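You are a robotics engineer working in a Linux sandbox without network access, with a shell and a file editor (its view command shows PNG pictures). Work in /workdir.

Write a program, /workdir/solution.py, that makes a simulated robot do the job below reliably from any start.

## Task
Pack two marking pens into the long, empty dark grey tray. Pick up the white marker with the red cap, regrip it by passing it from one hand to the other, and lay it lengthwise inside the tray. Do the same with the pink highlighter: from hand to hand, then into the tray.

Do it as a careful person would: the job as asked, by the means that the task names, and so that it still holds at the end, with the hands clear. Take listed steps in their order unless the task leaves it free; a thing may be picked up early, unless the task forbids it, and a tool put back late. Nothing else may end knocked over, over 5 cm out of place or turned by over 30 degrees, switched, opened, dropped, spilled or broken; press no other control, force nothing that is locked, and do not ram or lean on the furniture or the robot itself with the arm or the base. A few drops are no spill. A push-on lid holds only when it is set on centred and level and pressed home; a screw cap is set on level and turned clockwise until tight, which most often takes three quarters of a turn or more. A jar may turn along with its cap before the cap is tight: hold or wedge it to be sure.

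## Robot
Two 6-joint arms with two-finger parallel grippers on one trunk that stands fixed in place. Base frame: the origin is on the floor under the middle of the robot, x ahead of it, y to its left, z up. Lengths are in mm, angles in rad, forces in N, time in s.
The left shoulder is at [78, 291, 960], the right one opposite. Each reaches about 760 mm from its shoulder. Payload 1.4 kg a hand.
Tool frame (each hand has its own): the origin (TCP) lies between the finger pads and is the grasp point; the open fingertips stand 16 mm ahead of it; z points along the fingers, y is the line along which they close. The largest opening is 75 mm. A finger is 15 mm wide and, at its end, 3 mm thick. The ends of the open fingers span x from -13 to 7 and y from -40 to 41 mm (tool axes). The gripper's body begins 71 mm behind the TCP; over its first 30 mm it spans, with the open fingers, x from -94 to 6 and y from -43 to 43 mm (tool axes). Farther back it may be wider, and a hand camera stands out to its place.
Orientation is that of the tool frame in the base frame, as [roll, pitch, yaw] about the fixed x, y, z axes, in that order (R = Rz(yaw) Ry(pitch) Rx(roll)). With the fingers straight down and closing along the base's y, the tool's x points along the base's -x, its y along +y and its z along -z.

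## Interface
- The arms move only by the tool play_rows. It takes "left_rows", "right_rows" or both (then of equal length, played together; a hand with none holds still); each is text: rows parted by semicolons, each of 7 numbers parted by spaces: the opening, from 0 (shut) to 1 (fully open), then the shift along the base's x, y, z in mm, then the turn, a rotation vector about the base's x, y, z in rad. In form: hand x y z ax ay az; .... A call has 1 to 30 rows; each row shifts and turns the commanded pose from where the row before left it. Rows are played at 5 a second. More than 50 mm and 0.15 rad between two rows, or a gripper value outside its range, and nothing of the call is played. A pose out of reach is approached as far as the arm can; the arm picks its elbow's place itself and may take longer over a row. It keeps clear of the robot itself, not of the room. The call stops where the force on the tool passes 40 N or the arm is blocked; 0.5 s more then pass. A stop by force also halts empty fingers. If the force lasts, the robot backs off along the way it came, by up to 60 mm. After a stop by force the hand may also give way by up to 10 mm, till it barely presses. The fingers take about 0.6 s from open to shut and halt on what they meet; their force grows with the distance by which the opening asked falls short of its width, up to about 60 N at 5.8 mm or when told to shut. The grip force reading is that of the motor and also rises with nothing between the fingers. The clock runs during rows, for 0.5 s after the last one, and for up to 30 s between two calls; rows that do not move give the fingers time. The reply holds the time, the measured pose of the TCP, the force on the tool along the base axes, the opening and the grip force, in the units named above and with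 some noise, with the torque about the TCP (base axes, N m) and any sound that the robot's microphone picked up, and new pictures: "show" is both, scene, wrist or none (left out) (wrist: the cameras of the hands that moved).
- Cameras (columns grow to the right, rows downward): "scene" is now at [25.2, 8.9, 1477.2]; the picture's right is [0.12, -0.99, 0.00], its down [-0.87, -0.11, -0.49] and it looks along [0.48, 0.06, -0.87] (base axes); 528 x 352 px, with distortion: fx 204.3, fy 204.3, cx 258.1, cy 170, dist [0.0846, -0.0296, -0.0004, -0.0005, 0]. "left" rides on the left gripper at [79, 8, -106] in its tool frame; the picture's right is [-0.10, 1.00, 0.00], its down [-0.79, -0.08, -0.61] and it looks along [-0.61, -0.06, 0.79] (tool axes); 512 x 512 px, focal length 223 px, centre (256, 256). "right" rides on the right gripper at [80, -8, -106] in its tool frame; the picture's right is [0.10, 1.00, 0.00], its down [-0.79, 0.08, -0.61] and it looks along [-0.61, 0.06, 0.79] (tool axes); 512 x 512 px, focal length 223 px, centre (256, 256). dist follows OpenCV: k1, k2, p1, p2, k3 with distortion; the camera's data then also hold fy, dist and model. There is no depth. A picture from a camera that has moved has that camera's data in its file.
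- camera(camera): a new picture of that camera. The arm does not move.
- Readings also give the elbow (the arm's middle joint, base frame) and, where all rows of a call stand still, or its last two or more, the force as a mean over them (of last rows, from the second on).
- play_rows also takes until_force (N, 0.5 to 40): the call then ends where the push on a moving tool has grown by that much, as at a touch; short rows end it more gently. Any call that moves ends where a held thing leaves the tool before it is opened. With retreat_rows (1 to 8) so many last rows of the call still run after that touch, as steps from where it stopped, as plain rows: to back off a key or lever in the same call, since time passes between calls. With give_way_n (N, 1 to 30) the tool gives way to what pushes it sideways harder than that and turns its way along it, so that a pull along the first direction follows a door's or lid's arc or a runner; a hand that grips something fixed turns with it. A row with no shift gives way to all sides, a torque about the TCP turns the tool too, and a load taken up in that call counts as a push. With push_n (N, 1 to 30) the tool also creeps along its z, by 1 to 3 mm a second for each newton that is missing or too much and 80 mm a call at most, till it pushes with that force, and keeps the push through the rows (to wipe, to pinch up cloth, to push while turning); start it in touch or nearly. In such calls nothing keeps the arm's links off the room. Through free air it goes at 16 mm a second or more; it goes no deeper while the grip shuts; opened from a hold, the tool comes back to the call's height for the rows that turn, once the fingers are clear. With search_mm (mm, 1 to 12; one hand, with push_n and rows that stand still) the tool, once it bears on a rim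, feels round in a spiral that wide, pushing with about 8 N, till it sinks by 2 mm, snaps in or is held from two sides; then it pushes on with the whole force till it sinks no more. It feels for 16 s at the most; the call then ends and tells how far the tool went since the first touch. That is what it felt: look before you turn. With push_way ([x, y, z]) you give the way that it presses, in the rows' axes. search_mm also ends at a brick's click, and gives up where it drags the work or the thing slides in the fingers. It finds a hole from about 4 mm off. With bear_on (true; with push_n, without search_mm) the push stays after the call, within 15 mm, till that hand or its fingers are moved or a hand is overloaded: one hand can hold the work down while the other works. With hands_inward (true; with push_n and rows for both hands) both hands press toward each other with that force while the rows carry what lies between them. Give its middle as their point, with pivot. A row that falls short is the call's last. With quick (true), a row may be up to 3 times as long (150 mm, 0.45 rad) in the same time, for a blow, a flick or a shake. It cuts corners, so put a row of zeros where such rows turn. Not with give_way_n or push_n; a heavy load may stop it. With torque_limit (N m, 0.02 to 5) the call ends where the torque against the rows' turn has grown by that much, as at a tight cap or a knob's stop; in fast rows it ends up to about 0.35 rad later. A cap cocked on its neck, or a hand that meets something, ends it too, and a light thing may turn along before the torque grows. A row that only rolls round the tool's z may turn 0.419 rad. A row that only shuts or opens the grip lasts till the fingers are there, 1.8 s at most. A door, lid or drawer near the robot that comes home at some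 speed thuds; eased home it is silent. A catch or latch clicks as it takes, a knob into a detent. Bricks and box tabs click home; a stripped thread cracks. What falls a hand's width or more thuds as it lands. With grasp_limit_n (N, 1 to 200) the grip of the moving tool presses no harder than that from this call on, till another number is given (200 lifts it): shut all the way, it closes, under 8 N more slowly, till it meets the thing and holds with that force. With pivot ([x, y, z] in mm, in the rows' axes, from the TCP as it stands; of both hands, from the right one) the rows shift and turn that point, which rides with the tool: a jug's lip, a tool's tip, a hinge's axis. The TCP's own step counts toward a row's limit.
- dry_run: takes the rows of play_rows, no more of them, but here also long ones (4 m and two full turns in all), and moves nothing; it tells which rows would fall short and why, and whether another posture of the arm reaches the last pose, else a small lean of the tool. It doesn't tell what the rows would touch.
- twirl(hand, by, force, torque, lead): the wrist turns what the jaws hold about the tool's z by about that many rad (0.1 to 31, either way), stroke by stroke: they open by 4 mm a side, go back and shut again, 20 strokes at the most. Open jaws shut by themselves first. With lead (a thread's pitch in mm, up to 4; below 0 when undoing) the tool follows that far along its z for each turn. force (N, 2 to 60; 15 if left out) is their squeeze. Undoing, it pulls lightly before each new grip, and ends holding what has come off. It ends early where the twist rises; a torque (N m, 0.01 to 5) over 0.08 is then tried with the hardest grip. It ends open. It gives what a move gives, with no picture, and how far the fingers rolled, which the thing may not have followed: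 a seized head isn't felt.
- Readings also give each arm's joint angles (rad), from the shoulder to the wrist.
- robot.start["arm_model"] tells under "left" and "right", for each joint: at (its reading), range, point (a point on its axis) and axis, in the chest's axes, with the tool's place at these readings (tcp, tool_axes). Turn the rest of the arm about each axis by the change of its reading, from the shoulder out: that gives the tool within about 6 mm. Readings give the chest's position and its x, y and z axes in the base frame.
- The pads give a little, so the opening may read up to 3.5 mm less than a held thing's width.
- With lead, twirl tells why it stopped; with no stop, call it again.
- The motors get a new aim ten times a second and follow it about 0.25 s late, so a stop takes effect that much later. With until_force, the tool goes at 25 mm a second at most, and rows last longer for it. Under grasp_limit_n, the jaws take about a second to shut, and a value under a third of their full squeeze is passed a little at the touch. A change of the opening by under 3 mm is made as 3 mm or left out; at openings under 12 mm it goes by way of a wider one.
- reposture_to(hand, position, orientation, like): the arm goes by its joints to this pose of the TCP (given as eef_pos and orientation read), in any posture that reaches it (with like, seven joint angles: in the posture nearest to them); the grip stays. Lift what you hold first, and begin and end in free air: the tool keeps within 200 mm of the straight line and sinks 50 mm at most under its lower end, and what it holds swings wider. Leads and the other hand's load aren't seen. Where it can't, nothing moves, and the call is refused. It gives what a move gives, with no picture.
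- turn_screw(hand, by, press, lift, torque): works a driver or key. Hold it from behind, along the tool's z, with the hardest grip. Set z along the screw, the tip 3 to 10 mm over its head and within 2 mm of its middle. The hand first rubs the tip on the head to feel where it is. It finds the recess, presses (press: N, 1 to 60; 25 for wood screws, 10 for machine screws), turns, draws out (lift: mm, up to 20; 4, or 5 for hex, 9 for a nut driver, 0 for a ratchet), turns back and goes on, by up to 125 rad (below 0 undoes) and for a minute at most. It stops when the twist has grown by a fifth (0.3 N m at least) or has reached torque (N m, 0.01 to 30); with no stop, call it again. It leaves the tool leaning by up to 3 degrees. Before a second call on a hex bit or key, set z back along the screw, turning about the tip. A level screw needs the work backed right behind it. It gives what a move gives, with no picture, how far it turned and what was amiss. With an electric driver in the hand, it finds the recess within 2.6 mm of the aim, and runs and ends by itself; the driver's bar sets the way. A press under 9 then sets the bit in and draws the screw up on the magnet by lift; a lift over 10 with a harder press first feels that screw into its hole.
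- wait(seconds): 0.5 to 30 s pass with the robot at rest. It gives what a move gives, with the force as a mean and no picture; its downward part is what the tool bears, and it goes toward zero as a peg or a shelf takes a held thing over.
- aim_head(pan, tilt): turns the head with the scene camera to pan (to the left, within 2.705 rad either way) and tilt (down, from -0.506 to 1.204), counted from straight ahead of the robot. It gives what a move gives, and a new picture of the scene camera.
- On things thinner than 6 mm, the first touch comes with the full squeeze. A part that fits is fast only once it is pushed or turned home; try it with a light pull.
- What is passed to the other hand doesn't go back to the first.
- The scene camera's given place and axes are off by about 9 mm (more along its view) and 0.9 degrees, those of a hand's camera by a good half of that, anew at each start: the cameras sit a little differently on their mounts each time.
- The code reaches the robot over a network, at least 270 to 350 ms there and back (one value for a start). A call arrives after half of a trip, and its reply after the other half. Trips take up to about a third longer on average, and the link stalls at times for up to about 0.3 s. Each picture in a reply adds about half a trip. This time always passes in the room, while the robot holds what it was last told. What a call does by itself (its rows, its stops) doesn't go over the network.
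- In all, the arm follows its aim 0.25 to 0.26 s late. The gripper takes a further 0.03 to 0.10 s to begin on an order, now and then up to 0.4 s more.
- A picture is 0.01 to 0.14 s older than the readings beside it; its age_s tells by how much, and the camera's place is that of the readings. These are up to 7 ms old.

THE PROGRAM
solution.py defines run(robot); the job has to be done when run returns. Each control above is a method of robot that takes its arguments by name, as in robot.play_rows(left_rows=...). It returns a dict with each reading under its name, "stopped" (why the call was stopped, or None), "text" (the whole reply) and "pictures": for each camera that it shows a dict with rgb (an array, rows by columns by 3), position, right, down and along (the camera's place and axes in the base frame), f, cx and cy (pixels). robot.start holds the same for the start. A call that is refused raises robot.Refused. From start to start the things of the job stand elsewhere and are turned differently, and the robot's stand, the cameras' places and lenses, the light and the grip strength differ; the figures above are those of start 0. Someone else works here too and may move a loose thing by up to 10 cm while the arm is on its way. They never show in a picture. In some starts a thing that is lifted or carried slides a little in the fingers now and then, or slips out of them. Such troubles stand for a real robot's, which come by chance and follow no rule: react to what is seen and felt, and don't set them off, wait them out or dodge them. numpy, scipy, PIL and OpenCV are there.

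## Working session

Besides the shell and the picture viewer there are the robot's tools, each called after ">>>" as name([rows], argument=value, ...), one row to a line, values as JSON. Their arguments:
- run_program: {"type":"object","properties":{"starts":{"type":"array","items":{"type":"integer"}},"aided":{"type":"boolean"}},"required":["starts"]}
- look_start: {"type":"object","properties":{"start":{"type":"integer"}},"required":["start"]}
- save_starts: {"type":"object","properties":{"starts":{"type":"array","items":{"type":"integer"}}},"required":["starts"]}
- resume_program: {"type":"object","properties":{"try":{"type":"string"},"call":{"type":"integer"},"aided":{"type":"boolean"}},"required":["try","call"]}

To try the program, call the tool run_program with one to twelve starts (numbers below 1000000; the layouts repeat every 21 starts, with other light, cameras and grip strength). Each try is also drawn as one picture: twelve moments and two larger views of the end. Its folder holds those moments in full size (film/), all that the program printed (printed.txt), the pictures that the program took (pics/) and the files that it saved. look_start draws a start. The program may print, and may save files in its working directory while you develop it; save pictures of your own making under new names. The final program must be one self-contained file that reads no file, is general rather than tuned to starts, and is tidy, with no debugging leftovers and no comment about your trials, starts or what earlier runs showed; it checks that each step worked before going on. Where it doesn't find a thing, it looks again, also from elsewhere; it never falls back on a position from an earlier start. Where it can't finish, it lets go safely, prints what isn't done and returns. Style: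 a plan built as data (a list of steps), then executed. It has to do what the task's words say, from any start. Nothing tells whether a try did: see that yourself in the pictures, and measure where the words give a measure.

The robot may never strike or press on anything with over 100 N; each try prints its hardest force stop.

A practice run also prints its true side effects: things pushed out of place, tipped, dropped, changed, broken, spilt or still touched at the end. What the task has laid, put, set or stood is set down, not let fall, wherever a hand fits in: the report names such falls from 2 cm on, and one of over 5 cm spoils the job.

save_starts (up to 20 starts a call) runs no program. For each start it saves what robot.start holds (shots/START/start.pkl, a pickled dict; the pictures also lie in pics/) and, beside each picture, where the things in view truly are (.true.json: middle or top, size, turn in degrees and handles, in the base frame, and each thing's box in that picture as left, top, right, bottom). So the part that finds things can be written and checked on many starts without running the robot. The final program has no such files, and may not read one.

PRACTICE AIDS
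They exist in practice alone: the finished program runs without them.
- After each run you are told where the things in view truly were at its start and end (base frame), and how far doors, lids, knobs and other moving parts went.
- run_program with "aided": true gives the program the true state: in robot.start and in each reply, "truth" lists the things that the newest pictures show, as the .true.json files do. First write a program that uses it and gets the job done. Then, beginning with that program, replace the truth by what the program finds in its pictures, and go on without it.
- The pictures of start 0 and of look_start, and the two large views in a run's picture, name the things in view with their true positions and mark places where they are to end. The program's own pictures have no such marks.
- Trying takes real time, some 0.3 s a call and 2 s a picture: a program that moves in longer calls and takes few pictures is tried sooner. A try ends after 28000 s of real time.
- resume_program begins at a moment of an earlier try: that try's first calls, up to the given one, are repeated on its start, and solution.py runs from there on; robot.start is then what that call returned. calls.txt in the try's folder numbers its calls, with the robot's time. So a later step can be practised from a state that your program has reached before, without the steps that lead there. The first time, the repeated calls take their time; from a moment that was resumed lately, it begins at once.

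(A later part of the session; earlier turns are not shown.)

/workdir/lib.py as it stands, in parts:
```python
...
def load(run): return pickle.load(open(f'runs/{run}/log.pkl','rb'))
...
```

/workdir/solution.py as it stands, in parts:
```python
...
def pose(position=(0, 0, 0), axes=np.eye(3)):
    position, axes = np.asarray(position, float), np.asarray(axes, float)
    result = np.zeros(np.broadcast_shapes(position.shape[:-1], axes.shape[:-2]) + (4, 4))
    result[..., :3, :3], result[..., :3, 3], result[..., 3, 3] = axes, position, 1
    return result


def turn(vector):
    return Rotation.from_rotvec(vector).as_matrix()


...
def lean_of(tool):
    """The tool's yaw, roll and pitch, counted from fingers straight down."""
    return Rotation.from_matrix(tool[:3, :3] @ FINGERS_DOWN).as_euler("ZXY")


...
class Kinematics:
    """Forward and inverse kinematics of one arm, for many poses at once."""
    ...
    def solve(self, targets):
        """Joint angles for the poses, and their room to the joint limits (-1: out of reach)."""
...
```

```bash
cd /workdir && sed -n 1,150p runs/007_start7/trace.txt | cut -c1-200
```

```text
1 1.7 calibrate/_park r [ 281.9 -450.6  947.6] [ 0. -0.  0.] F [-0.7, -0.3, 1.7] gap 75.0  
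2 5.6 calibrate l [367.4 439.9 905.7] [0. 0. 1.] F [-4.0, -2.8, -2.0] gap 75.0  
3 camera {'camera': 'left'} [('mark', 527.0, -291.0, 759.0, -79.0, 0), ('craf', 491.0, -31.0, 759.0, -87.0, 0), ('high', 615.0, 116.0, 758.0, -100.0, 0)]
4 8.4 calibrate/_park l [278.9 449.  950. ] [-0.  0.  0.] F [3.3, 1.7, 0.3] gap 75.0  
5 10.5 calibrate r [ 371.9 -440.6  903.8] [-0.  0. -0.] F [-3.4, 1.1, -1.0] gap 75.0  
6 camera {'camera': 'right'} [('mark', 527.0, -291.0, 759.0, -79.0, 0), ('craf', 491.0, -31.0, 759.0, -87.0, 0), ('high', 615.0, 116.0, 758.0, -100.0, 0)]
7 13.2 find/_search_views/_park r [ 277.2 -449.6  950.9] [ 0. -0.  0.] F [3.6, -1.5, 1.2] gap 75.0  
8 aim_head {'pan': 0.0, 'tilt': 0.95} [('mark', 527.0, -291.0, 759.0, -79.0, 0), ('craf', 491.0, -31.0, 759.0, -87.0, 0), ('high', 615.0, 116.0, 758.0, -100.0, 0)]
       places tray 0.75 [504.  -56.  758.7] yaw 98 tilt 0; 0.32 [ 504.  -119.   758.7] yaw 90 tilt 0; 0.31 [497.    7.  758.7] yaw 90 tilt 0; (187.0, 700)
9 aim_head {'pan': 0.0, 'tilt': 0.95} [('mark', 527.0, -291.0, 759.0, -79.0, 0), ('craf', 491.0, -31.0, 759.0, -87.0, 0), ('high', 615.0, 116.0, 758.0, -100.0, 0)]
       places white marker 0.71 [ 539.9 -317.3  758.8] yaw -83 tilt 0; 0.35 [ 528.  -269.9  758.8] yaw 105 tilt 0; 0.34 [ 563.6 -403.4  758.8] yaw 112 tilt 0; (187.0, 700)
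10 aim_head {'pan': 0.0, 'tilt': 0.95} [('mark', 527.0, -291.0, 759.0, -79.0, 0), ('craf', 491.0, -31.0, 759.0, -87.0, 0), ('high', 615.0, 116.0, 758.0, -100.0, 0)]
       places pink highlighter 0.83 [620.8  92.3 758.3] yaw -98 tilt 0; 0.43 [615.   49.1 758.3] yaw -98 tilt 0; 0.41 [620.8 636.8 758.3] yaw 53 tilt 0; (187.0, 700)
11 26.6 pick_up/_close_in r [ 542.5 -347.5  865.4] [-82.  -0.  -5.] F [-7.5, 0.7, -1.5] gap 75.0  
12 camera {'camera': 'right'} [('mark', 527.0, -291.0, 759.0, -79.0, 0), ('craf', 491.0, -31.0, 759.0, -87.0, 0), ('high', 615.0, 116.0, 758.0, -100.0, 0)]
       find white [ 527.1 -289.4  760.3] yaw -77 tilt 1 d [-12.7  27.9   1.5] q 0.77 seen 0.70 | off -62 pitch -4 depth -87.9 y -1.1
13 30.1 pick_up/_close_in r [ 532.3 -316.9  798.1] [-77.  -0.  -6.] F [5.3, -0.4, -1.5] gap 40.0  
14 camera {'camera': 'right'} [('mark', 527.0, -291.0, 759.0, -79.0, 0), ('craf', 491.0, -31.0, 759.0, -87.0, 0), ('high', 615.0, 116.0, 758.0, -100.0, 0)]
       find white [ 527.2 -288.4  760.6] yaw -77 tilt 0 d [0.  1.  1.8] q 0.77 seen 1.00 | off -29 pitch -6 depth -21.8 y 1.8
15 34.2 pick_up/_touch_down r [ 534.5 -317.5  767.1] [-77.  -0.  -6.] F [1.6, -0.1, 4.1] gap 39.8  
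16 camera {'camera': 'right'} [('mark', 527.0, -291.0, 759.0, -79.0, 0), ('craf', 491.0, -31.0, 759.0, -87.0, 0), ('high', 615.0, 116.0, 758.0, -100.0, 0)]
       fit white [ 526.5 -290.3  758.9] yaw -77 tilt 0 d [-0.6 -1.9 -1.7] q 0.79 seen 1.00 | off -28 pitch -5 depth 7.4 y -1.7
17 36.3 pick_up/_grasp r [ 541.9 -316.8  766.8] [-77.   2.  -5.] F [4.9, 0.1, 4.0] gap 18.9  
18 38.2 pick_up r [ 532.8 -316.1  825.1] [-77.  -0.  -6.] F [5.9, -0.4, -1.2] gap 18.9  
19 camera {'camera': 'right'} [('mark', 528.0, -289.0, 816.0, -80.0, 6), ('craf', 491.0, -31.0, 759.0, -87.0, 0), ('high', 615.0, 116.0, 758.0, -100.0, 0)]
       fit white [ 527.1 -286.2  817.4] yaw -78 tilt 1 d [0.8 2.3 0.6] q 0.84 seen 0.72 | off -30 pitch -5 depth 8.3 y 0.9
20 44.0 hand_over r [490.6 111.6 810.8] [-1. 62. -5.] F [-4.7, -2.3, 1.4] gap 18.9  
21 camera {'camera': 'right'} [('mark', 466.0, 112.0, 800.0, -2.0, 56), ('craf', 491.0, -31.0, 759.0, -87.0, 0), ('high', 615.0, 116.0, 758.0, -100.0, 0)]
       fit white [460.2 119.2 808.8] yaw -1 tilt -0 d [0.1 0.8 1.4] q 0.81 seen 0.75 | off -30 pitch -4 depth 8.4 y 1.4
22 48.4 hand_over l [428.7 247.5 873.1] [ -0. -62. -19.] F [-0.9, 0.7, 1.6] gap 75.0  
23 50.0 hand_over/_close_in l [426.7 184.9 841.3] [ -1. -63. -20.] F [0.3, 1.0, 1.9] gap 60.0  
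24 camera {'camera': 'left'} [('mark', 466.0, 112.0, 800.0, -2.0, 56), ('craf', 491.0, -31.0, 759.0, -87.0, 0), ('high', 615.0, 116.0, 758.0, -100.0, 0)]
       fit white [466.5 112.1 797.7] yaw -2 tilt -8 d [ 6.3 -6.4 -9.7] q 0.77 seen 1.00 | off 43 pitch -25 depth -65.1 y 0.5
25 52.1 hand_over/_close_in l [436.  144.9 818.3] [ 14. -61.  -2.] F [-4.1, 0.0, 2.0] gap 44.0  
26 camera {'camera': 'left'} [('mark', 466.0, 112.0, 801.0, -2.0, 56), ('craf', 491.0, -31.0, 759.0, -87.0, 0), ('high', 615.0, 116.0, 758.0, -100.0, 0)]
       fit white [468.6 112.9 797.4] yaw -2 tilt -9 d [ 2.1  0.9 -0.3] q 0.71 seen 1.00 | off 33 pitch -19 depth -19.5 y -0.4
27 54.2 hand_over/_close_in l [435.5 118.7 800.2] [ 14. -61.  -2.] F [0.2, 1.4, 0.8] gap 44.0  
28 camera {'camera': 'left'} [('mark', 466.0, 112.0, 801.0, -2.0, 56), ('craf', 491.0, -31.0, 759.0, -87.0, 0), ('high', 615.0, 116.0, 758.0, -100.0, 0)]
       fit white [470.6 112.7 796.3] yaw -2 tilt -8 d [ 2.  -0.2 -1.1] q 0.66 seen 0.98 | off 32 pitch -20 depth 11.4 y -3.3
29 56.7 hand_over/_grasp l [434.7 117.6 800.2] [ 14. -61.  -2.] F [-2.2, 0.1, 2.0] gap 15.7  
30 58.2 lay_in_tray/_back_off r [491.4 113.1 810.7] [ 0. 62. -5.] F [0.2, 0.2, 0.9] gap 39.8  
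31 59.9 lay_in_tray/_back_off r [483.3  50.2 841.9] [-1. 61. -4.] F [5.7, 4.0, -3.0] gap 39.8  
32 65.4 lay_in_tray/_park r [ 279.2 -449.5  951.3] [-0.  0.  0.] F [0.9, 0.6, -2.0] gap 74.9  
33 71.0 lay_in_tray/_close_in l [478.5 -22.9 843.5] [-82.  -0. -19.] F [3.5, -2.1, -0.7] gap 15.7  
34 camera {'camera': 'left'} [('mark', 482.0, -64.0, 841.0, -84.0, 120), ('craf', 491.0, -31.0, 759.0, -87.0, 0), ('high', 615.0, 116.0, 758.0, -100.0, 0)]
       fit white [482.9 -60.  839.6] yaw -83 tilt -0 d [-0.3 -2.  -0.1] q 0.84 seen 0.46 | off 34 pitch -20 depth 11.4 y -0.2
       find tray [487.  -24.4 756.5] yaw 95 tilt 1 d [-17.   31.6  -2.2] q 0.76 seen 0.77 
35 73.8 lay_in_tray/_close_in l [464.1  11.6 794.8] [-85.  -2. -19.] F [5.7, -3.0, -0.2] gap 15.7  
36 camera {'camera': 'left'} [('mark', 465.0, -32.0, 791.0, -87.0, 118), ('craf', 491.0, -31.0, 759.0, -87.0, 0), ('high', 615.0, 116.0, 758.0, -100.0, 0)]
       fit white [466.6 -24.9 790.8] yaw -86 tilt -1 d [-0.5  0.7  0.5] q 0.86 seen 0.45 | off 33 pitch -20 depth 12.0 y -0.2
       find tray [491.8 -22.4 757.3] yaw 95 tilt 1 d [ 4.9  2.  -1.4] q 0.73 seen 0.62 
37 77.0 lay_in_tray/_put_down/_touch_down l [472.   10.1 769.8] [-85.  -4. -19.] F [6.6, -4.0, 7.3] gap 15.7  
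38 78.4 lay_in_tray/_put_down l [471.8   9.3 770.3] [-85.  -4. -19.] F [-8.3, 4.8, 2.2] gap 15.7  
39 79.9 lay_in_tray/_put_down l [471.9   9.8 770.5] [-85.  -4. -19.] F [-3.9, 2.1, 1.4] gap 26.6  
40 81.6 lay_in_tray/_put_down l [469.9  11.  831.5] [-85.  -4. -20.] F [-0.6, 0.4, -1.6] gap 26.6  
41 83.6 inspect l [472.6 -69.1 860. ] [-86.  10. -18.] F [-5.2, 4.4, -1.0] gap 74.7  
42 camera {'camera': 'left'} [('mark', 465.0, -32.0, 763.0, -88.0, 179), ('craf', 498.0, -33.0, 759.0, -86.0, 0), ('high', 615.0, 116.0, 758.0, -100.0, 0)]
       find tray [494.3 -21.8 756.1] yaw 95 tilt -0 d [ 2.5  0.5 -2.6] q 0.74 seen 0.65 
       find white [460.2 -21.2 766. ] yaw -87 tilt -0 d [-14.3   2.3   5.9] q 0.96 seen 0.65 | in tray [ 3.4 34.3  8.3] yaw 178 tilt -0
43 89.1 pick_up/_close_in l [595.4 129.7 860.7] [-97.  15. -15.] F [-7.6, 2.6, -1.4] gap 74.7  
44 camera {'camera': 'left'} [('mark', 465.0, -32.0, 763.0, -88.0, 179), ('craf', 498.0, -33.0, 759.0, -86.0, 0), ('high', 615.0, 116.0, 758.0, -100.0, 0)]
       find pink  [610.7 122.5 752.3] yaw -98 tilt 1 d [-10.1  30.2  -6. ] q 0.93 seen 1.00 | off 0 pitch -13 depth -93.6 y -11.5
45 92.5 pick_up/_close_in l [606.2 158.6 795.5] [-98.  10. -21.] F [-5.1, 0.3, 0.8] gap 39.7  
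46 camera {'camera': 'left'} [('mark', 465.0, -32.0, 763.0, -88.0, 179), ('craf', 498.0, -33.0, 759.0, -86.0, 0), ('high', 615.0, 116.0, 758.0, -100.0, 0)]
       find pink  [615.1 120.2 753.4] yaw -98 tilt 2 d [ 4.4 -2.2 -4.9] q 0.83 seen 1.00 | off 32 pitch -20 depth -29.7 y 6.7
47 96.7 pick_up/_touch_down l [618.9 152.3 767.6] [-98.  15. -17.] F [-5.9, 1.6, 8.5] gap 39.8  
48 camera {'camera': 'left'} [('mark', 465.0, -32.0, 763.0, -88.0, 179), ('craf', 498.0, -33.0, 759.0, -86.0, 0), ('high', 615.0, 116.0, 758.0, -100.0, 0)]
       fit pink  [615.3 118.2 752.9] yaw -98 tilt 1 d [ 0.2 -2.  -0.5] q 0.89 seen 1.00 | off 31 pitch -15 depth 0.0 y -2.8
49 98.8 pick_up/_grasp l [622.3 151.2 764.3] [-97.  16. -17.] F [-2.8, 0.3, 3.6] gap 14.6  
50 100.6 pick_up l [615.3 153.3 817.4] [-98.  15. -16.] F [-8.9, 2.7, -2.1] gap 14.6  
51 camera {'camera': 'left'} [('mark', 465.0, -32.0, 763.0, -88.0, 179), ('craf', 498.0, -33.0, 759.0, -86.0, 0), ('high', 612.0, 116.0, 810.0, -100.0, 1)]
       fit pink  [613.6 119.3 806.6] yaw -98 tilt 1 d [-0.8  0.4  3.3] q 0.74 seen 0.61 | off 31 pitch -15 depth 3.4 y 0.2
52 107.7 hand_over l [437.9 209.2 806.4] [  2. -61. -12.] F [-0.6, -1.7, -2.0] gap 14.6  
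53 camera {'camera': 'left'} [('mark', 465.0, -32.0, 763.0, -88.0, 179), ('craf', 498.0, -33.0, 759.0, -86.0, 0), ('high', 470.0, 198.0, 804.0, -2.0, 79)]
       fit pink  [470.7 199.1 800.4] yaw -1 tilt -1 d [-0.7  0.4  0.5] q 0.88 seen 0.60 | off 30 pitch -15 depth 4.1 y 0.1
54 114.0 hand_over r [494.8  69.7 866.8] [ -3.  62. -17.] F [-3.7, -2.8, 1.8] gap 74.9  
55 115.6 hand_over/_close_in r [497.  131.7 834.8] [ -2.  62. -18.] F [-3.6, -2.6, 2.1] gap 59.8  
56 camera {'camera': 'right'} [('mark', 465.0, -32.0, 763.0, -88.0, 179), ('craf', 498.0, -33.0, 759.0, -86.0, 0), ('high', 472.0, 198.0, 805.0, -2.0, 79)]
       fit pink  [467.1 221.2 811.1] yaw 3 tilt 6 d [-3.6 22.1 10.9] q 0.77 seen 1.00 | off -31 pitch -20 depth -74.3 y 24.9
57 117.9 hand_over/_close_in r [489.2 189.6 829.1] [ 14.  61. -32.] F [-3.3, -4.3, 2.3] gap 43.8  
58 camera {'camera': 'right'} [('mark', 465.0, -32.0, 763.0, -88.0, 179), ('craf', 498.0, -33.0, 759.0, -86.0, 0), ('high', 472.0, 198.0, 805.0, -2.0, 79)]
       fit pink  [467.9 214.8 814.9] yaw 3 tilt 6 d [ 0.9 -6.4  3.9] q 0.76 seen 1.00 | off -25 pitch -20 depth -13.7 y 1.9
59 119.8 hand_over/_close_in r [490.5 209.  820.1] [ 14.  61. -33.] F [-5.3, -3.9, 1.8] gap 43.8  
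60 camera {'camera': 'right'} [('mark', 465.0, -32.0, 763.0, -88.0, 179), ('craf', 498.0, -33.0, 759.0, -86.0, 0), ('high', 472.0, 198.0, 805.0, -2.0, 79)]
       fit pink  [465.2 205.6 817.9] yaw -0 tilt 7 d [-2.7 -9.2  3. ] q 0.66 seen 1.00 | off -28 pitch -17 depth 18.8 y -0.9
61 121.8 hand_over/_close_in r [484.6 199.8 815.8] [ 12.  61. -33.] F [7.2, 5.6, -4.7] gap 43.8  
62 camera {'camera': 'right'} [('mark', 465.0, -32.0, 763.0, -88.0, 179), ('craf', 498.0, -33.0, 759.0, -86.0, 0), ('high', 472.0, 198.0, 806.0, -2.0, 79)]
       fit pink  [464.9 205.6 820.4] yaw -0 tilt 7 d [-0.3 -0.   2.5] q 0.62 seen 0.93 | off -23 pitch -19 depth 13.4 y 9.0
63 123.7 hand_over/_close_in r [487.6 199.9 825. ] [ 13.  61. -35.] F [-1.5, -1.3, -1.3] gap 43.8  
64 camera {'camera': 'right'} [('mark', 465.0, -32.0, 763.0, -88.0, 179), ('craf', 498.0, -33.0, 759.0, -86.0, 0), ('high', 473.0, 199.0, 806.0, -2.0, 79)]
       fit pink  [465.7 204.6 819.3] yaw -1 tilt 7 d [ 0.8 -0.9 -1.1] q 0.68 seen 1.00 | off -26 pitch -20 depth 9.7 y -0.4
65 126.0 hand_over/_grasp r [488.4 199.9 826.1] [ 13.  61. -35.] F [-0.3, -0.1, 0.4] gap 15.8  
66 127.5 lay_in_tray/_back_off l [445.5 210.2 811. ] [  1. -62. -14.] F [1.3, 0.5, -2.7] gap 39.5  
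67 129.1 lay_in_tray/_back_off l [423.5 269.  844.5] [  2. -62. -14.] F [-0.5, 0.0, -1.6] gap 39.5  
68 132.8 lay_in_tray/_park l [278.6 446.8 951. ] [ 0. -0. -0.] F [2.9, 1.5, 0.3] gap 74.6  
69 138.5 lay_in_tray/_close_in r [419.2  29.1 762. ] [ 74.  27. -16.] F [-8.4, -3.9, 1.4] gap 15.7 stopped in row 23 (right hand): the force on the tool passed its limit at 46 N (the readings are from
!!! SETBACK the right arm stopped: stopped in row 23 (right hand): the force on the tool passed its limit at 46 N (the readings are from after the stop); the commanded pose is now the measured one
70 141.4 lay_in_tray/_close_in r [508.8  -3.6 841.3] [ 95.  -4. -19.] F [8.3, 5.7, 1.2] gap 15.7  
71 camera {'camera': 'right'} [('mark', 496.0, -55.0, 763.0, -68.0, 162), ('craf', 532.0, -46.0, 759.0, -68.0, 0), ('high', 505.0, -34.0, 824.0, 93.0, 144)]
       fit pink  [511.6 -26.1 834. ] yaw 95 tilt 5 d [ 0.6 -0.  -2.5] q 0.93 seen 0.72 | off -25 pitch -14 depth 10.0 y -0.4
       find tray [546.4 -26.2 759.7] yaw 116 tilt 4 d [52.1 -4.4  1. ] q 0.63 seen 0.46 
       find white [505.  -44.6 778.5] yaw -66 tilt 8 d [-9.  -5.9 11.5] q 0.93 seen 0.44 | in tray [ 2.9 44.5 20.3] yaw 179 tilt 12
72 146.0 lay_in_tray/_close_in r [542.9 -10.4 797.3] [115. -13. -18.] F [-1.5, -0.3, 1.6] gap 15.7  
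73 camera {'camera': 'right'} [('mark', 496.0, -55.0, 763.0, -68.0, 162), ('craf', 532.0, -46.0, 759.0, -68.0, 0), ('high', 550.0, -38.0, 783.0, 114.0, 153)]
       fit pink  [554.3 -30.4 790.8] yaw 116 tilt 4 d [0.3 0.1 0.3] q 0.93 seen 0.72 | off -25 pitch -14 depth 10.3 y -0.3
       find tray [537.6 -35.7 764.5] yaw 114 tilt 0 d [-8.8 -9.5  5.8] q 0.62 seen 0.50 
       find white [501.2 -48.9 767.5] yaw -66 tilt 0 d [-3.8 -2.5 -5.8] q 0.82 seen 0.97 | in tray [ 2.7 38.7  2.5] yaw -180 tilt 1
74 150.7 lay_in_tray/_put_down/_touch_down r [544.7 -16.  776.1] [114. -11. -12.] F [3.6, 0.9, 6.9] gap 15.7  
75 152.1 lay_in_tray/_put_down r [547.2 -18.  779.4] [114. -12. -11.] F [3.5, 1.8, -1.8] gap 15.7  
76 153.6 lay_in_tray/_put_down r [549.  -16.7 782.6] [114. -12. -11.] F [-2.1, -0.6, -0.8] gap 26.7  
77 155.3 lay_in_tray/_put_down r [545.2 -23.8 839.8] [114. -13. -10.] F [-3.0, -2.4, -1.6] gap 26.7  
78 157.4 inspect r [533.3   6.6 913.8] [114. -20.  -9.] F [-4.3, -3.2, -2.2] gap 74.6  
79 camera {'camera': 'right'} [('mark', 500.0, -54.0, 763.0, -68.0, 162), ('craf', 535.0, -44.0, 759.0, -68.0, 0), ('high', 556.0, -48.0, 762.0, 111.0, 144)]
       find tray [545.8 -34.7 770.3] yaw 113 tilt -0 d [ 8.1  1.  11.6] q 0.70 seen 0.73 
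       find pink  [565.  -35.9 773.3] yaw 113 tilt 0 d [ 4.7 -7.5 -0.5] q 0.87 seen 0.96 | in tray [ -8.7 -17.3   2. ] yaw -0 tilt 1
       find white [509.  -44.  775.5] yaw -65 tilt 5 d [-0.1  3.8  4.9] q 0.88 seen 1.00 | in tray [ 6.2 37.   7.3] yaw -179 tilt 4
80 166.1 withdraw/_park r [ 280.2 -459.2  945.5] [ 1. -1.  2.] F [-2.5, 2.6, -1.4] gap 74.6  
```

```bash
cd /workdir && for s in 0 1; do grep -m3 -B7 -A2 SETBACK runs/007_start$s/trace.txt | cut -c1-200; echo; done
```

```text
39 79.1 lay_in_tray/_put_down l [560.4   9.6 767.7] [-30.  -0. -27.] F [2.2, -0.3, 1.5] gap 26.7  
40 81.0 lay_in_tray/_put_down l [559.   10.6 824.7] [-30.  -0. -27.] F [1.1, 0.2, -2.4] gap 26.7  
41 82.8 inspect l [581.1  -0.9 857.8] [-30.  10. -31.] F [6.0, -3.5, 1.4] gap 74.9  
42 camera {'camera': 'left'} [('mark', 544.0, 12.0, 762.0, -29.0, 145), ('craf', 555.0, 24.0, 759.0, -31.0, 0), ('high', 600.0, 225.0, 758.0, 20.0, 0)]
       find tray [576.7  11.8 756. ] yaw 149 tilt 3 d [ 25.1 -24.7  -2.7] q 0.67 seen 0.72 
       find white [538.3  14.7 763.3] yaw -28 tilt -2 d [-28.4  20.1   3.8] q 0.96 seen 0.62 | in tray [34.9 17.2  5.4] yaw -178 tilt 1
43 89.6 inspect l [458.1  63.2 782.6] [ 41.  19. -18.] F [-5.1, 3.2, 0.7] gap 74.9 stopped in row 20 (left hand): the arm was blocked (hand on something outside); the commanded pose is now the measure
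!!! SETBACK the left arm stopped: stopped in row 20 (left hand): the arm was blocked (hand on something outside); the commanded pose is now the measured one
44 91.8 recover/_back_off l [476.1  40.5 774.4] [ 43.  13. -23.] F [-1.4, 3.0, 21.7] gap 74.2  
45 93.5 inspect l [474.7  40.3 773.4] [ 45.  13. -23.] F [-1.9, 1.1, 26.4] gap 74.2  
--
71 camera {'camera': 'right'} [('mark', 588.0, 117.0, 762.0, -72.0, 145), ('craf', 602.0, 119.0, 759.0, -70.0, 0), ('high', 438.0, 176.0, 806.0, -1.0, 110)]
       fit pink  [446.3 174.3 801.1] yaw 0 tilt 4 d [1.6 0.5 0.4] q 0.81 seen 1.00 | off -30 pitch 4 depth 12.8 y 4.4
72 142.9 hand_over/_grasp r [478.1 171.4 802.6] [ 8. 62. -5.] F [-3.7, -2.6, 2.0] gap 15.8  
73 144.4 lay_in_tray/_back_off l [407.  186.6 811.9] [  1. -62. -13.] F [-1.4, -0.8, 0.8] gap 39.6  
74 146.3 lay_in_tray/_back_off l [391.  246.7 850.1] [  2. -62. -13.] F [-0.1, -0.4, -2.5] gap 39.6  
75 150.1 lay_in_tray/_park l [283.7 450.  957.8] [ 0. -1. -1.] F [0.1, -2.0, -1.2] gap 74.6  
76 154.2 lay_in_tray/_close_in r [385.9  88.4 757.8] [ 0. 55. 29.] F [1.4, -1.6, 3.6] gap 15.8 stopped in row 15 (right hand): the arm was blocked (hand on something outside); the commanded pose is no
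!!! SETBACK the right arm stopped: stopped in row 15 (right hand): the arm was blocked (hand on something outside); the commanded pose is now the measured one
77 156.8 lay_in_tray/_close_in r [414.7  94.9 813.9] [ 45.  67. -15.] F [-0.7, -0.6, 3.1] gap 15.8 stopped in row 7 (right hand): the arm was blocked (hand on something outside); the commanded pose is
!!! SETBACK the right arm stopped: stopped in row 7 (right hand): the arm was blocked (hand on something outside); the commanded pose is now the measured one
78 158.8 lay_in_tray/_close_in r [417.  89. 824.] [ 73.  67. -42.] F [6.5, -3.4, -2.0] gap 15.8 stopped in row 5 (right hand): the force on the tool passed its limit at 40 N (the readings are from aft
!!! SETBACK the right arm stopped: stopped in row 5 (right hand): the force on the tool passed its limit at 40 N (the readings are from after the stop); the commanded pose is now the measured one

18 camera {'camera': 'right'} [('mark', 504.0, -264.0, 759.0, 61.0, 0), ('craf', 486.0, -15.0, 759.0, 4.0, 0), ('high', 455.0, 134.0, 758.0, -117.0, 0)]
       fit white [ 507.5 -259.5  759. ] yaw 62 tilt 4 d [-3.2  1.7 -2.4] q 0.90 seen 0.99 | off -30 pitch -5 depth 7.1 y 5.4
19 37.8 pick_up/_grasp r [ 529.3 -236.2  768.5] [61. -1. -9.] F [4.7, 0.6, 4.4] gap 19.1  
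20 39.6 pick_up r [ 523.1 -237.1  826.6] [61.  0. -9.] F [0.9, 0.6, -2.5] gap 19.1  
21 camera {'camera': 'right'} [('mark', 504.0, -267.0, 815.0, 59.0, 9), ('craf', 486.0, -15.0, 759.0, 4.0, 0), ('high', 455.0, 134.0, 758.0, -117.0, 0)]
       fit white [ 506.8 -262.7  817.3] yaw 60 tilt 4 d [-2.2 -0.1  1. ] q 0.95 seen 0.74 | off -31 pitch -5 depth 8.3 y 1.5
22 44.1 hand_over r [ 567.2 -202.3  783.2] [ 33.  35. -23.] F [-22.6, -4.4, 4.7] gap 19.1 stopped in row 12 (right hand): the force on the tool passed its limit at 40 N (the readings are from after th
!!! SETBACK the right arm stopped: stopped in row 12 (right hand): the force on the tool passed its limit at 40 N (the readings are from after the stop); the commanded pose is now the measured one
23 46.7 hand_over r [ 526.6 -164.8  794.6] [-3. 60.  6.] F [3.2, -1.4, -4.2] gap 19.1  
24 camera {'camera': 'right'} [('mark', 520.0, -163.0, 848.0, 9.0, 62), ('craf', 486.0, -15.0, 759.0, 4.0, 0), ('high', 455.0, 134.0, 758.0, -117.0, 0)]
--
32 60.4 hand_over/_close_in l [ 448.1 -159.6  822.7] [ 30. -59.  10.] F [-3.5, 3.0, 2.7] gap 44.1  
33 camera {'camera': 'left'} [('mark', 474.0, -162.0, 814.0, 10.0, 65), ('craf', 486.0, -15.0, 759.0, 4.0, 0), ('high', 455.0, 134.0, 758.0, -117.0, 0)]
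       fit white [ 477.7 -159.3  812.1] yaw 8 tilt -13 d [ 1.1  0.4 -0.7] q 0.67 seen 0.93 | off 28 pitch -15 depth 10.0 y 1.6
34 62.5 hand_over/_grasp l [ 448.5 -159.8  821.7] [ 30. -59.  10.] F [-4.7, 4.0, 1.7] gap 15.7  
35 63.9 lay_in_tray/_back_off r [ 534.8 -165.4  807.7] [ 3. 60. -0.] F [-8.6, 2.7, -3.8] gap 40.0  
36 65.8 lay_in_tray/_back_off r [ 523.7 -218.9  775.3] [ 3. 58. -0.] F [-2.8, 0.0, 3.5] gap 40.0  
37 69.2 lay_in_tray/_park r [ 458.6 -353.7  943.5] [  9.  21. -32.] F [-6.5, 2.7, -1.9] gap 74.8 stopped in row 14 (left hand): the arm was blocked (hand on the other arm); the commanded pose is now t
!!! SETBACK the right arm stopped: stopped in row 14 (left hand): the arm was blocked (hand on the other arm); the commanded pose is now the measured one
38 72.1 lay_in_tray/_park r [ 262.4 -452.   940.4] [ 0. -2.  5.] F [-0.6, 1.0, -1.8] gap 74.8  
39 76.7 lay_in_tray/_close_in l [338.9 -58.5 889.9] [-0. -6.  9.] F [-6.0, 5.0, -2.2] gap 15.7  
--
       fit pink  [467.6 128.2 822.6] yaw 180 tilt -7 d [-0.3  1.6 -0.5] q 0.85 seen 0.88 | off 43 pitch -12 depth -21.3 y 20.1
75 133.8 hand_over/_close_in r [421.3  89.2 820.2] [  4.  58. -20.] F [-0.1, -1.5, 2.2] gap 43.8  
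76 camera {'camera': 'right'} [('mark', 485.0, 4.0, 762.0, 3.0, 145), ('craf', 487.0, -20.0, 759.0, 5.0, 0), ('high', 479.0, 116.0, 797.0, 180.0, 92)]
       fit pink  [467.6 131.9 822.2] yaw 179 tilt -8 d [-0.1  3.7 -0.4] q 0.83 seen 0.87 | off 44 pitch -11 depth -23.5 y 19.3
77 135.8 hand_over/_close_in r [418.4  94.2 816.4] [  3.  58. -19.] F [0.9, 0.7, 1.7] gap 43.8  
78 camera {'camera': 'right'} [('mark', 485.0, 4.0, 762.0, 3.0, 145), ('craf', 487.0, -20.0, 759.0, 5.0, 0), ('high', 479.0, 116.0, 797.0, 180.0, 92)]
       fit pink  [466.2 130.9 822.1] yaw 179 tilt -7 d [-1.4 -0.9 -0.1] q 0.83 seen 0.84 | off 46 pitch -12 depth -16.4 y 19.9
!!! SETBACK the right hand does not get to its place
79 138.2 recover/_back_off r [389.2  29.8 843.4] [  1.  55. -13.] F [3.0, 2.1, -2.9] gap 43.8  
80 143.5 hand_over/_park r [ 269.1 -456.   944.3] [ 0. -2.  4.] F [-2.1, 2.9, -1.3] gap 74.8  
```

```bash
cd /workdir && cat > w3.py <<'E'
import pickle,sys
from solution import *
def tool(r,h): return pose(r[h+'_eef_pos'],Rotation.from_euler('xyz',r[h+'_orientation']).as_matrix())
for a in sys.argv[1:]:
    run,i=a.split(':');i=int(i);L=pickle.load(open(f'runs/{run}/log.pkl','rb'));k=L[i]['args'];h='left' if 'left_rows' in k else 'right'
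    st=L[0]['reply'];M=Kinematics(st['arm_model'][h],np.array(st['chest position']))
    T=tool(L[i-1]['reply'],h);print(a,L[i]['reply']['text'][:200])
    for n,row in enumerate(k[h+'_rows'].split(';')):
        v=np.array(row.split(),float);T=pose(T[:3,3]+v[1:4],turn(v[4:])@T[:3,:3]);q,r=M.solve(T)
        if n%2==0: print(n+1,T[:3,3],np.degrees(lean_of(T)),np.round(q[0]*100).astype(int),'%.2f'%r[0])
    print(L[i]['reply'][h+'_joint angles'])
E
python3 w3.py 007_start7:69 007_start1:22 007_start0:43 007_start0:76; sed -n 48,62p runs/007_start1/trace.txt | cut -c1-200
```

```text
007_start7:69 time: 138.5
left_eef_pos: [278.9, 446.5, 950.9]
left_orientation: [-3.136, 0.0, 3.141]
left_force: [-0.5, 0.9, -0.3]
left_torque: [0.03, -0.01, -0.01]
left_finger_gap: 74.6
left_grip_force: 0.0
left_j
1 [488.5 192.6 823.7] [ 15.2  59.  -34.3] [ 70 111 127 -32 115 103] 0.95
3 [488.4 177.1 817.1] [ 19.5  54.5 -32.1] [ 67 112 119 -14 107  89] 0.89
5 [488.7 161.1 813.3] [ 24.9  49.7 -30.3] [ 64 115 106   9 100  72] 0.76
7 [489.9 144.6 814.9] [ 31.9  44.6 -29.3] [ 62 120  87  37  95  51] 0.57
9 [473.3 119.7 792.6] [ 32.9  41.1 -21.5] [ 60 128  73  63  93  34] 0.43
11 [444.6  88.5 753.8] [30.8 38.2 -9.8] [ 59 138  63  87  93  20] 0.33
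13 [413.7  54.8 714.1] [29.9 34.9  1.9] [ 59 157  39 117  96   6] 0.09
15 [379.   12.8 703.7] [34.9 33.7 10.7] [ 59 163  34 141 100 -15] 0.04
17 [370.7 -11.8 701.8] [45.1 32.6 10.7] [ 59 161  38 148 107 -34] 0.06
19 [386.9 -19.7 707.7] [58.9 29.9  3. ] [ 59 154  47 143 113 -52] 0.11
21 [408.1 -24.1 724.9] [70.6 25.4 -2.8] [ 59 147  49 142 119 -68] 0.12
23 [429.6 -25.2 745. ] [79.7 19.8 -7.4] [ 59 137  57 136 124 -81] 0.18
25 [453.6 -18.  774.4] [ 84.9  12.6 -12.1] [ 59 125  67 126 127 -88] 0.28
27 [475.3 -11.6 800.8] [ 88.9   5.8 -15.6] [ 58 116  74 117 129 -94] 0.36
29 [495.4  -5.6 825.4] [ 92.3  -0.7 -18.4] [  58  108   78  110  130 -101] 0.44
[0.611, 1.449, 0.0, 0.374, 1.388, 1.028, -0.628]
007_start1:22 time: 44.1
left_eef_pos: [279.2, 449.6, 950.3]
left_orientation: [3.14, 0.0, -3.138]
left_force: [0.7, 0.4, -0.2]
left_torque: [-0.01, 0.02, -0.02]
left_finger_gap: 75.1
left_grip_force: 0.1
left_join
1 [ 521.6 -234.7  823.5] [58.7  2.8 -8.7] [ 16  93 107 107 142 -86] 0.46
3 [ 518.5 -229.6  816.8] [53.4  8.5 -8. ] [ 15 103  92 120 137 -78] 0.34
5 [ 516.3 -223.1  808.6] [47.  15.  -7.1] [ 13 116  72 133 129 -69] 0.20
7 [ 520.1 -213.3  797.1] [39.4 22.3 -7.8] [ 10 132  49 144 117 -59] 0.09
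9 [ 520.1 -203.4  796. ] [31.4 30.8 -8. ] [  6 145  30 154 103 -48] -1.00
11 [ 517.6 -194.   800.7] [23.1 39.5 -7.5] [  3 138  46 145  88 -38] 0.09
13 [ 513.2 -185.4  807.3] [15.4 47.5 -6.7] [  0 126  73 127  74 -27] 0.26
15 [ 510.7 -177.9  808.6] [ 9.1 54.3 -6.3] [ -2 117  96 107  62 -15] 0.47
17 [ 509.3 -171.5  807.3] [ 3.6 60.  -6. ] [ -3 111 116  83  52  -1] 0.49
19 [ 508.7 -168.6  806.8] [ 0.7 62.7 -5.4] [ -4 108 126  70  48   7] 0.44
[0.003, 1.471, 0.0, 0.302, 1.309, 0.85, -0.424]
007_start0:43 time: 89.6
left_eef_pos: [458.1, 63.2, 782.6]
left_orientation: [2.796, 0.295, -2.527]
left_force: [-5.1, 3.2, 0.7]
left_torque: [-0.12, -0.04, 0.07]
left_finger_gap: 74.9
left_grip_force: 0.0
left_jo
1 [571.8   5.4 849.1] [-28.1  10.1 -28.2] [ 58 121  49  95 177  -1] 0.19
3 [552.8  18.2 831.2] [-23.3  11.3 -23.2] [ 59 123  50 103 182   9] 0.20
5 [532.7  31.7 812.3] [-18.4  13.1 -17.9] [ 59 128  46 114 186  20] 0.16
7 [510.8  46.6 791.5] [-13.1  15.6 -12.5] [ 59 136  40 127 190  31] 0.10
9 [485.3  64.  765. ] [-7.1 20.2 -8.1] [ 60 139  46 133 195  45] 0.16
11 [457.5  83.1 736. ] [-0.8 25.7 -3.7] [ 59 147  44 143 198  61] 0.11
13 [445.2  91.9 713.7] [ 9.8 28.8 -5.5] [ 59 154  41 148 200  80] 0.05
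15 [442.7  94.1 695.3] [ 23.5  29.2 -11.3] [ 58 158  39 150 201 101] 0.04
17 [442.7  92.3 681.8] [ 37.3  27.4 -16.2] [ 57 165  30 154 200 123] -1.00
19 [444.   89.5 670.3] [ 50.6  24.3 -20.1] [ 56 167  30 154 197 144] -1.00
21 [449.9  84.9 666.4] [ 62.8  20.5 -22.3] [ 54 169  30 154 193 164] -1.00
23 [458.6  78.8 668.6] [ 73.9  16.2 -23. ] [ 53 169  30 154 189 183] -1.00
25 [472.6  70.  682.1] [ 83.7  11.8 -22. ] [ 52 167  30 154 184 199] -1.00
27 [487.8  58.1 707.8] [ 89.6   8.6 -18. ] [ 51 161  30 154 178 206] -1.00
29 [503.4  43.5 749.4] [ 90.7   6.3 -12.1] [ 49 153  30 154 170 206] -1.00
[0.588, 1.374, 0.0, 0.417, 1.588, 1.958, 1.3]
007_start0:76 time: 154.2
left_eef_pos: [284.1, 449.9, 957.9]
left_orientation: [-3.126, 0.01, 3.142]
left_force: [0.2, -0.2, 0.0]
left_torque: [0.0, 0.01, 0.05]
left_finger_gap: 74.6
left_grip_force: 0.0
left_join
1 [466.3 162.  793. ] [ 3.4 60.5  1.8] [ 61 136  79  27  71  87] 0.49
3 [442.2 142.9 774.7] [-3.9 56.5 13.3] [ 60 136  83  41  68  81] 0.53
5 [417.3 123.1 755.8] [-9.2 51.6 23. ] [ 60 138  84  57  66  74] 0.54
7 [391.1 102.4 735.8] [-12.9  46.1  31.4] [ 59 143  81  75  64  66] 0.51
9 [363.1  80.2 714.6] [-15.3  39.9  39.1] [ 59 151  76  94  64  57] 0.46
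11 [333.3  56.6 691.9] [-16.5  33.   46.3] [ 59 162  67 115  65  48] 0.37
13 [301.3  31.2 667.5] [-16.6  25.7  53.4] [ 59 178  51 138  67  39] 0.16
15 [279.    6.3 641.5] [-9.5 26.9 54.1] [ 59 197  30 154  72  21] -1.00
17 [261.2 -19.  613.8] [ 1.8 32.3 50.6] [ 60 203  30 154  79   0] -1.00
19 [250.5 -42.6 591.8] [15.  36.3 45.8] [ 62 206  30 154  88 -20] -1.00
21 [248.1 -63.9 576.7] [29.7 38.7 40. ] [ 64 206  30 154  99 -37] -1.00
23 [255.4 -78.9 568.9] [45.2 39.5 33.5] [ 66 206  30 154 110 -53] -1.00
25 [271.7 -88.  568.1] [60.7 38.9 27.1] [ 68 206  30 154 121 -69] -1.00
27 [293.9 -90.8 573.1] [75.7 37.4 21.6] [ 70 206  30 154 132 -84] -1.00
29 [318.5 -90.4 580.9] [89.8 35.3 17. ] [ 72 201  30 154 142 -99] -1.00
[0.572, 1.7, 0.0, 0.202, 1.279, 0.522, 0.274]
34 62.5 hand_over/_grasp l [ 448.5 -159.8  821.7] [ 30. -59.  10.] F [-4.7, 4.0, 1.7] gap 15.7  
35 63.9 lay_in_tray/_back_off r [ 534.8 -165.4  807.7] [ 3. 60. -0.] F [-8.6, 2.7, -3.8] gap 40.0  
36 65.8 lay_in_tray/_back_off r [ 523.7 -218.9  775.3] [ 3. 58. -0.] F [-2.8, 0.0, 3.5] gap 40.0  
37 69.2 lay_in_tray/_park r [ 458.6 -353.7  943.5] [  9.  21. -32.] F [-6.5, 2.7, -1.9] gap 74.8 stopped in row 14 (left hand): the arm was blocked (hand on the other arm); the commanded pose is now t
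!!! SETBACK the right arm stopped: stopped in row 14 (left hand): the arm was blocked (hand on the other arm); the commanded pose is now the measured one
38 72.1 lay_in_tray/_park r [ 262.4 -452.   940.4] [ 0. -2.  5.] F [-0.6, 1.0, -1.8] gap 74.8  
39 76.7 lay_in_tray/_close_in l [338.9 -58.5 889.9] [-0. -6.  9.] F [-6.0, 5.0, -2.2] gap 15.7  
40 camera {'camera': 'left'} [('mark', 363.0, -66.0, 870.0, -2.0, 119), ('craf', 486.0, -15.0, 759.0, 4.0, 0), ('high', 455.0, 134.0, 758.0, -117.0, 0)]
       fit white [363.9 -59.7 875.1] yaw -2 tilt -23 d [-1.   0.7  2.6] q 0.87 seen 0.51 | off 26 pitch -15 depth 11.7 y 0.2
       find tray [483.8  -4.8 749.5] yaw 5 tilt -2 d [-13.2   2.2  -9.2] q 0.81 seen 0.52 
41 80.2 lay_in_tray/_close_in l [459.1  17.3 833.8] [  5.  -1. -13.] F [2.1, -2.1, 0.3] gap 15.7  
42 camera {'camera': 'left'} [('mark', 488.0, 15.0, 830.0, 5.0, 125), ('craf', 486.0, -15.0, 759.0, 4.0, 0), ('high', 455.0, 134.0, 758.0, -117.0, 0)]
       fit white [489.5  19.8 828. ] yaw 5 tilt -1 d [ 1.8  0.1 -1.2] q 0.84 seen 0.51 | off 28 pitch -14 depth 10.3 y -0.2
       find tray [482.7  -9.1 759.5] yaw 5 tilt -4 d [-1.1 -4.3  0.8] q 0.75 seen 0.69 
43 82.8 lay_in_tray/_close_in l [452.8  12.6 797.1] [  5.   2. -10.] F [-6.4, 4.8, 0.6] gap 15.7  
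```

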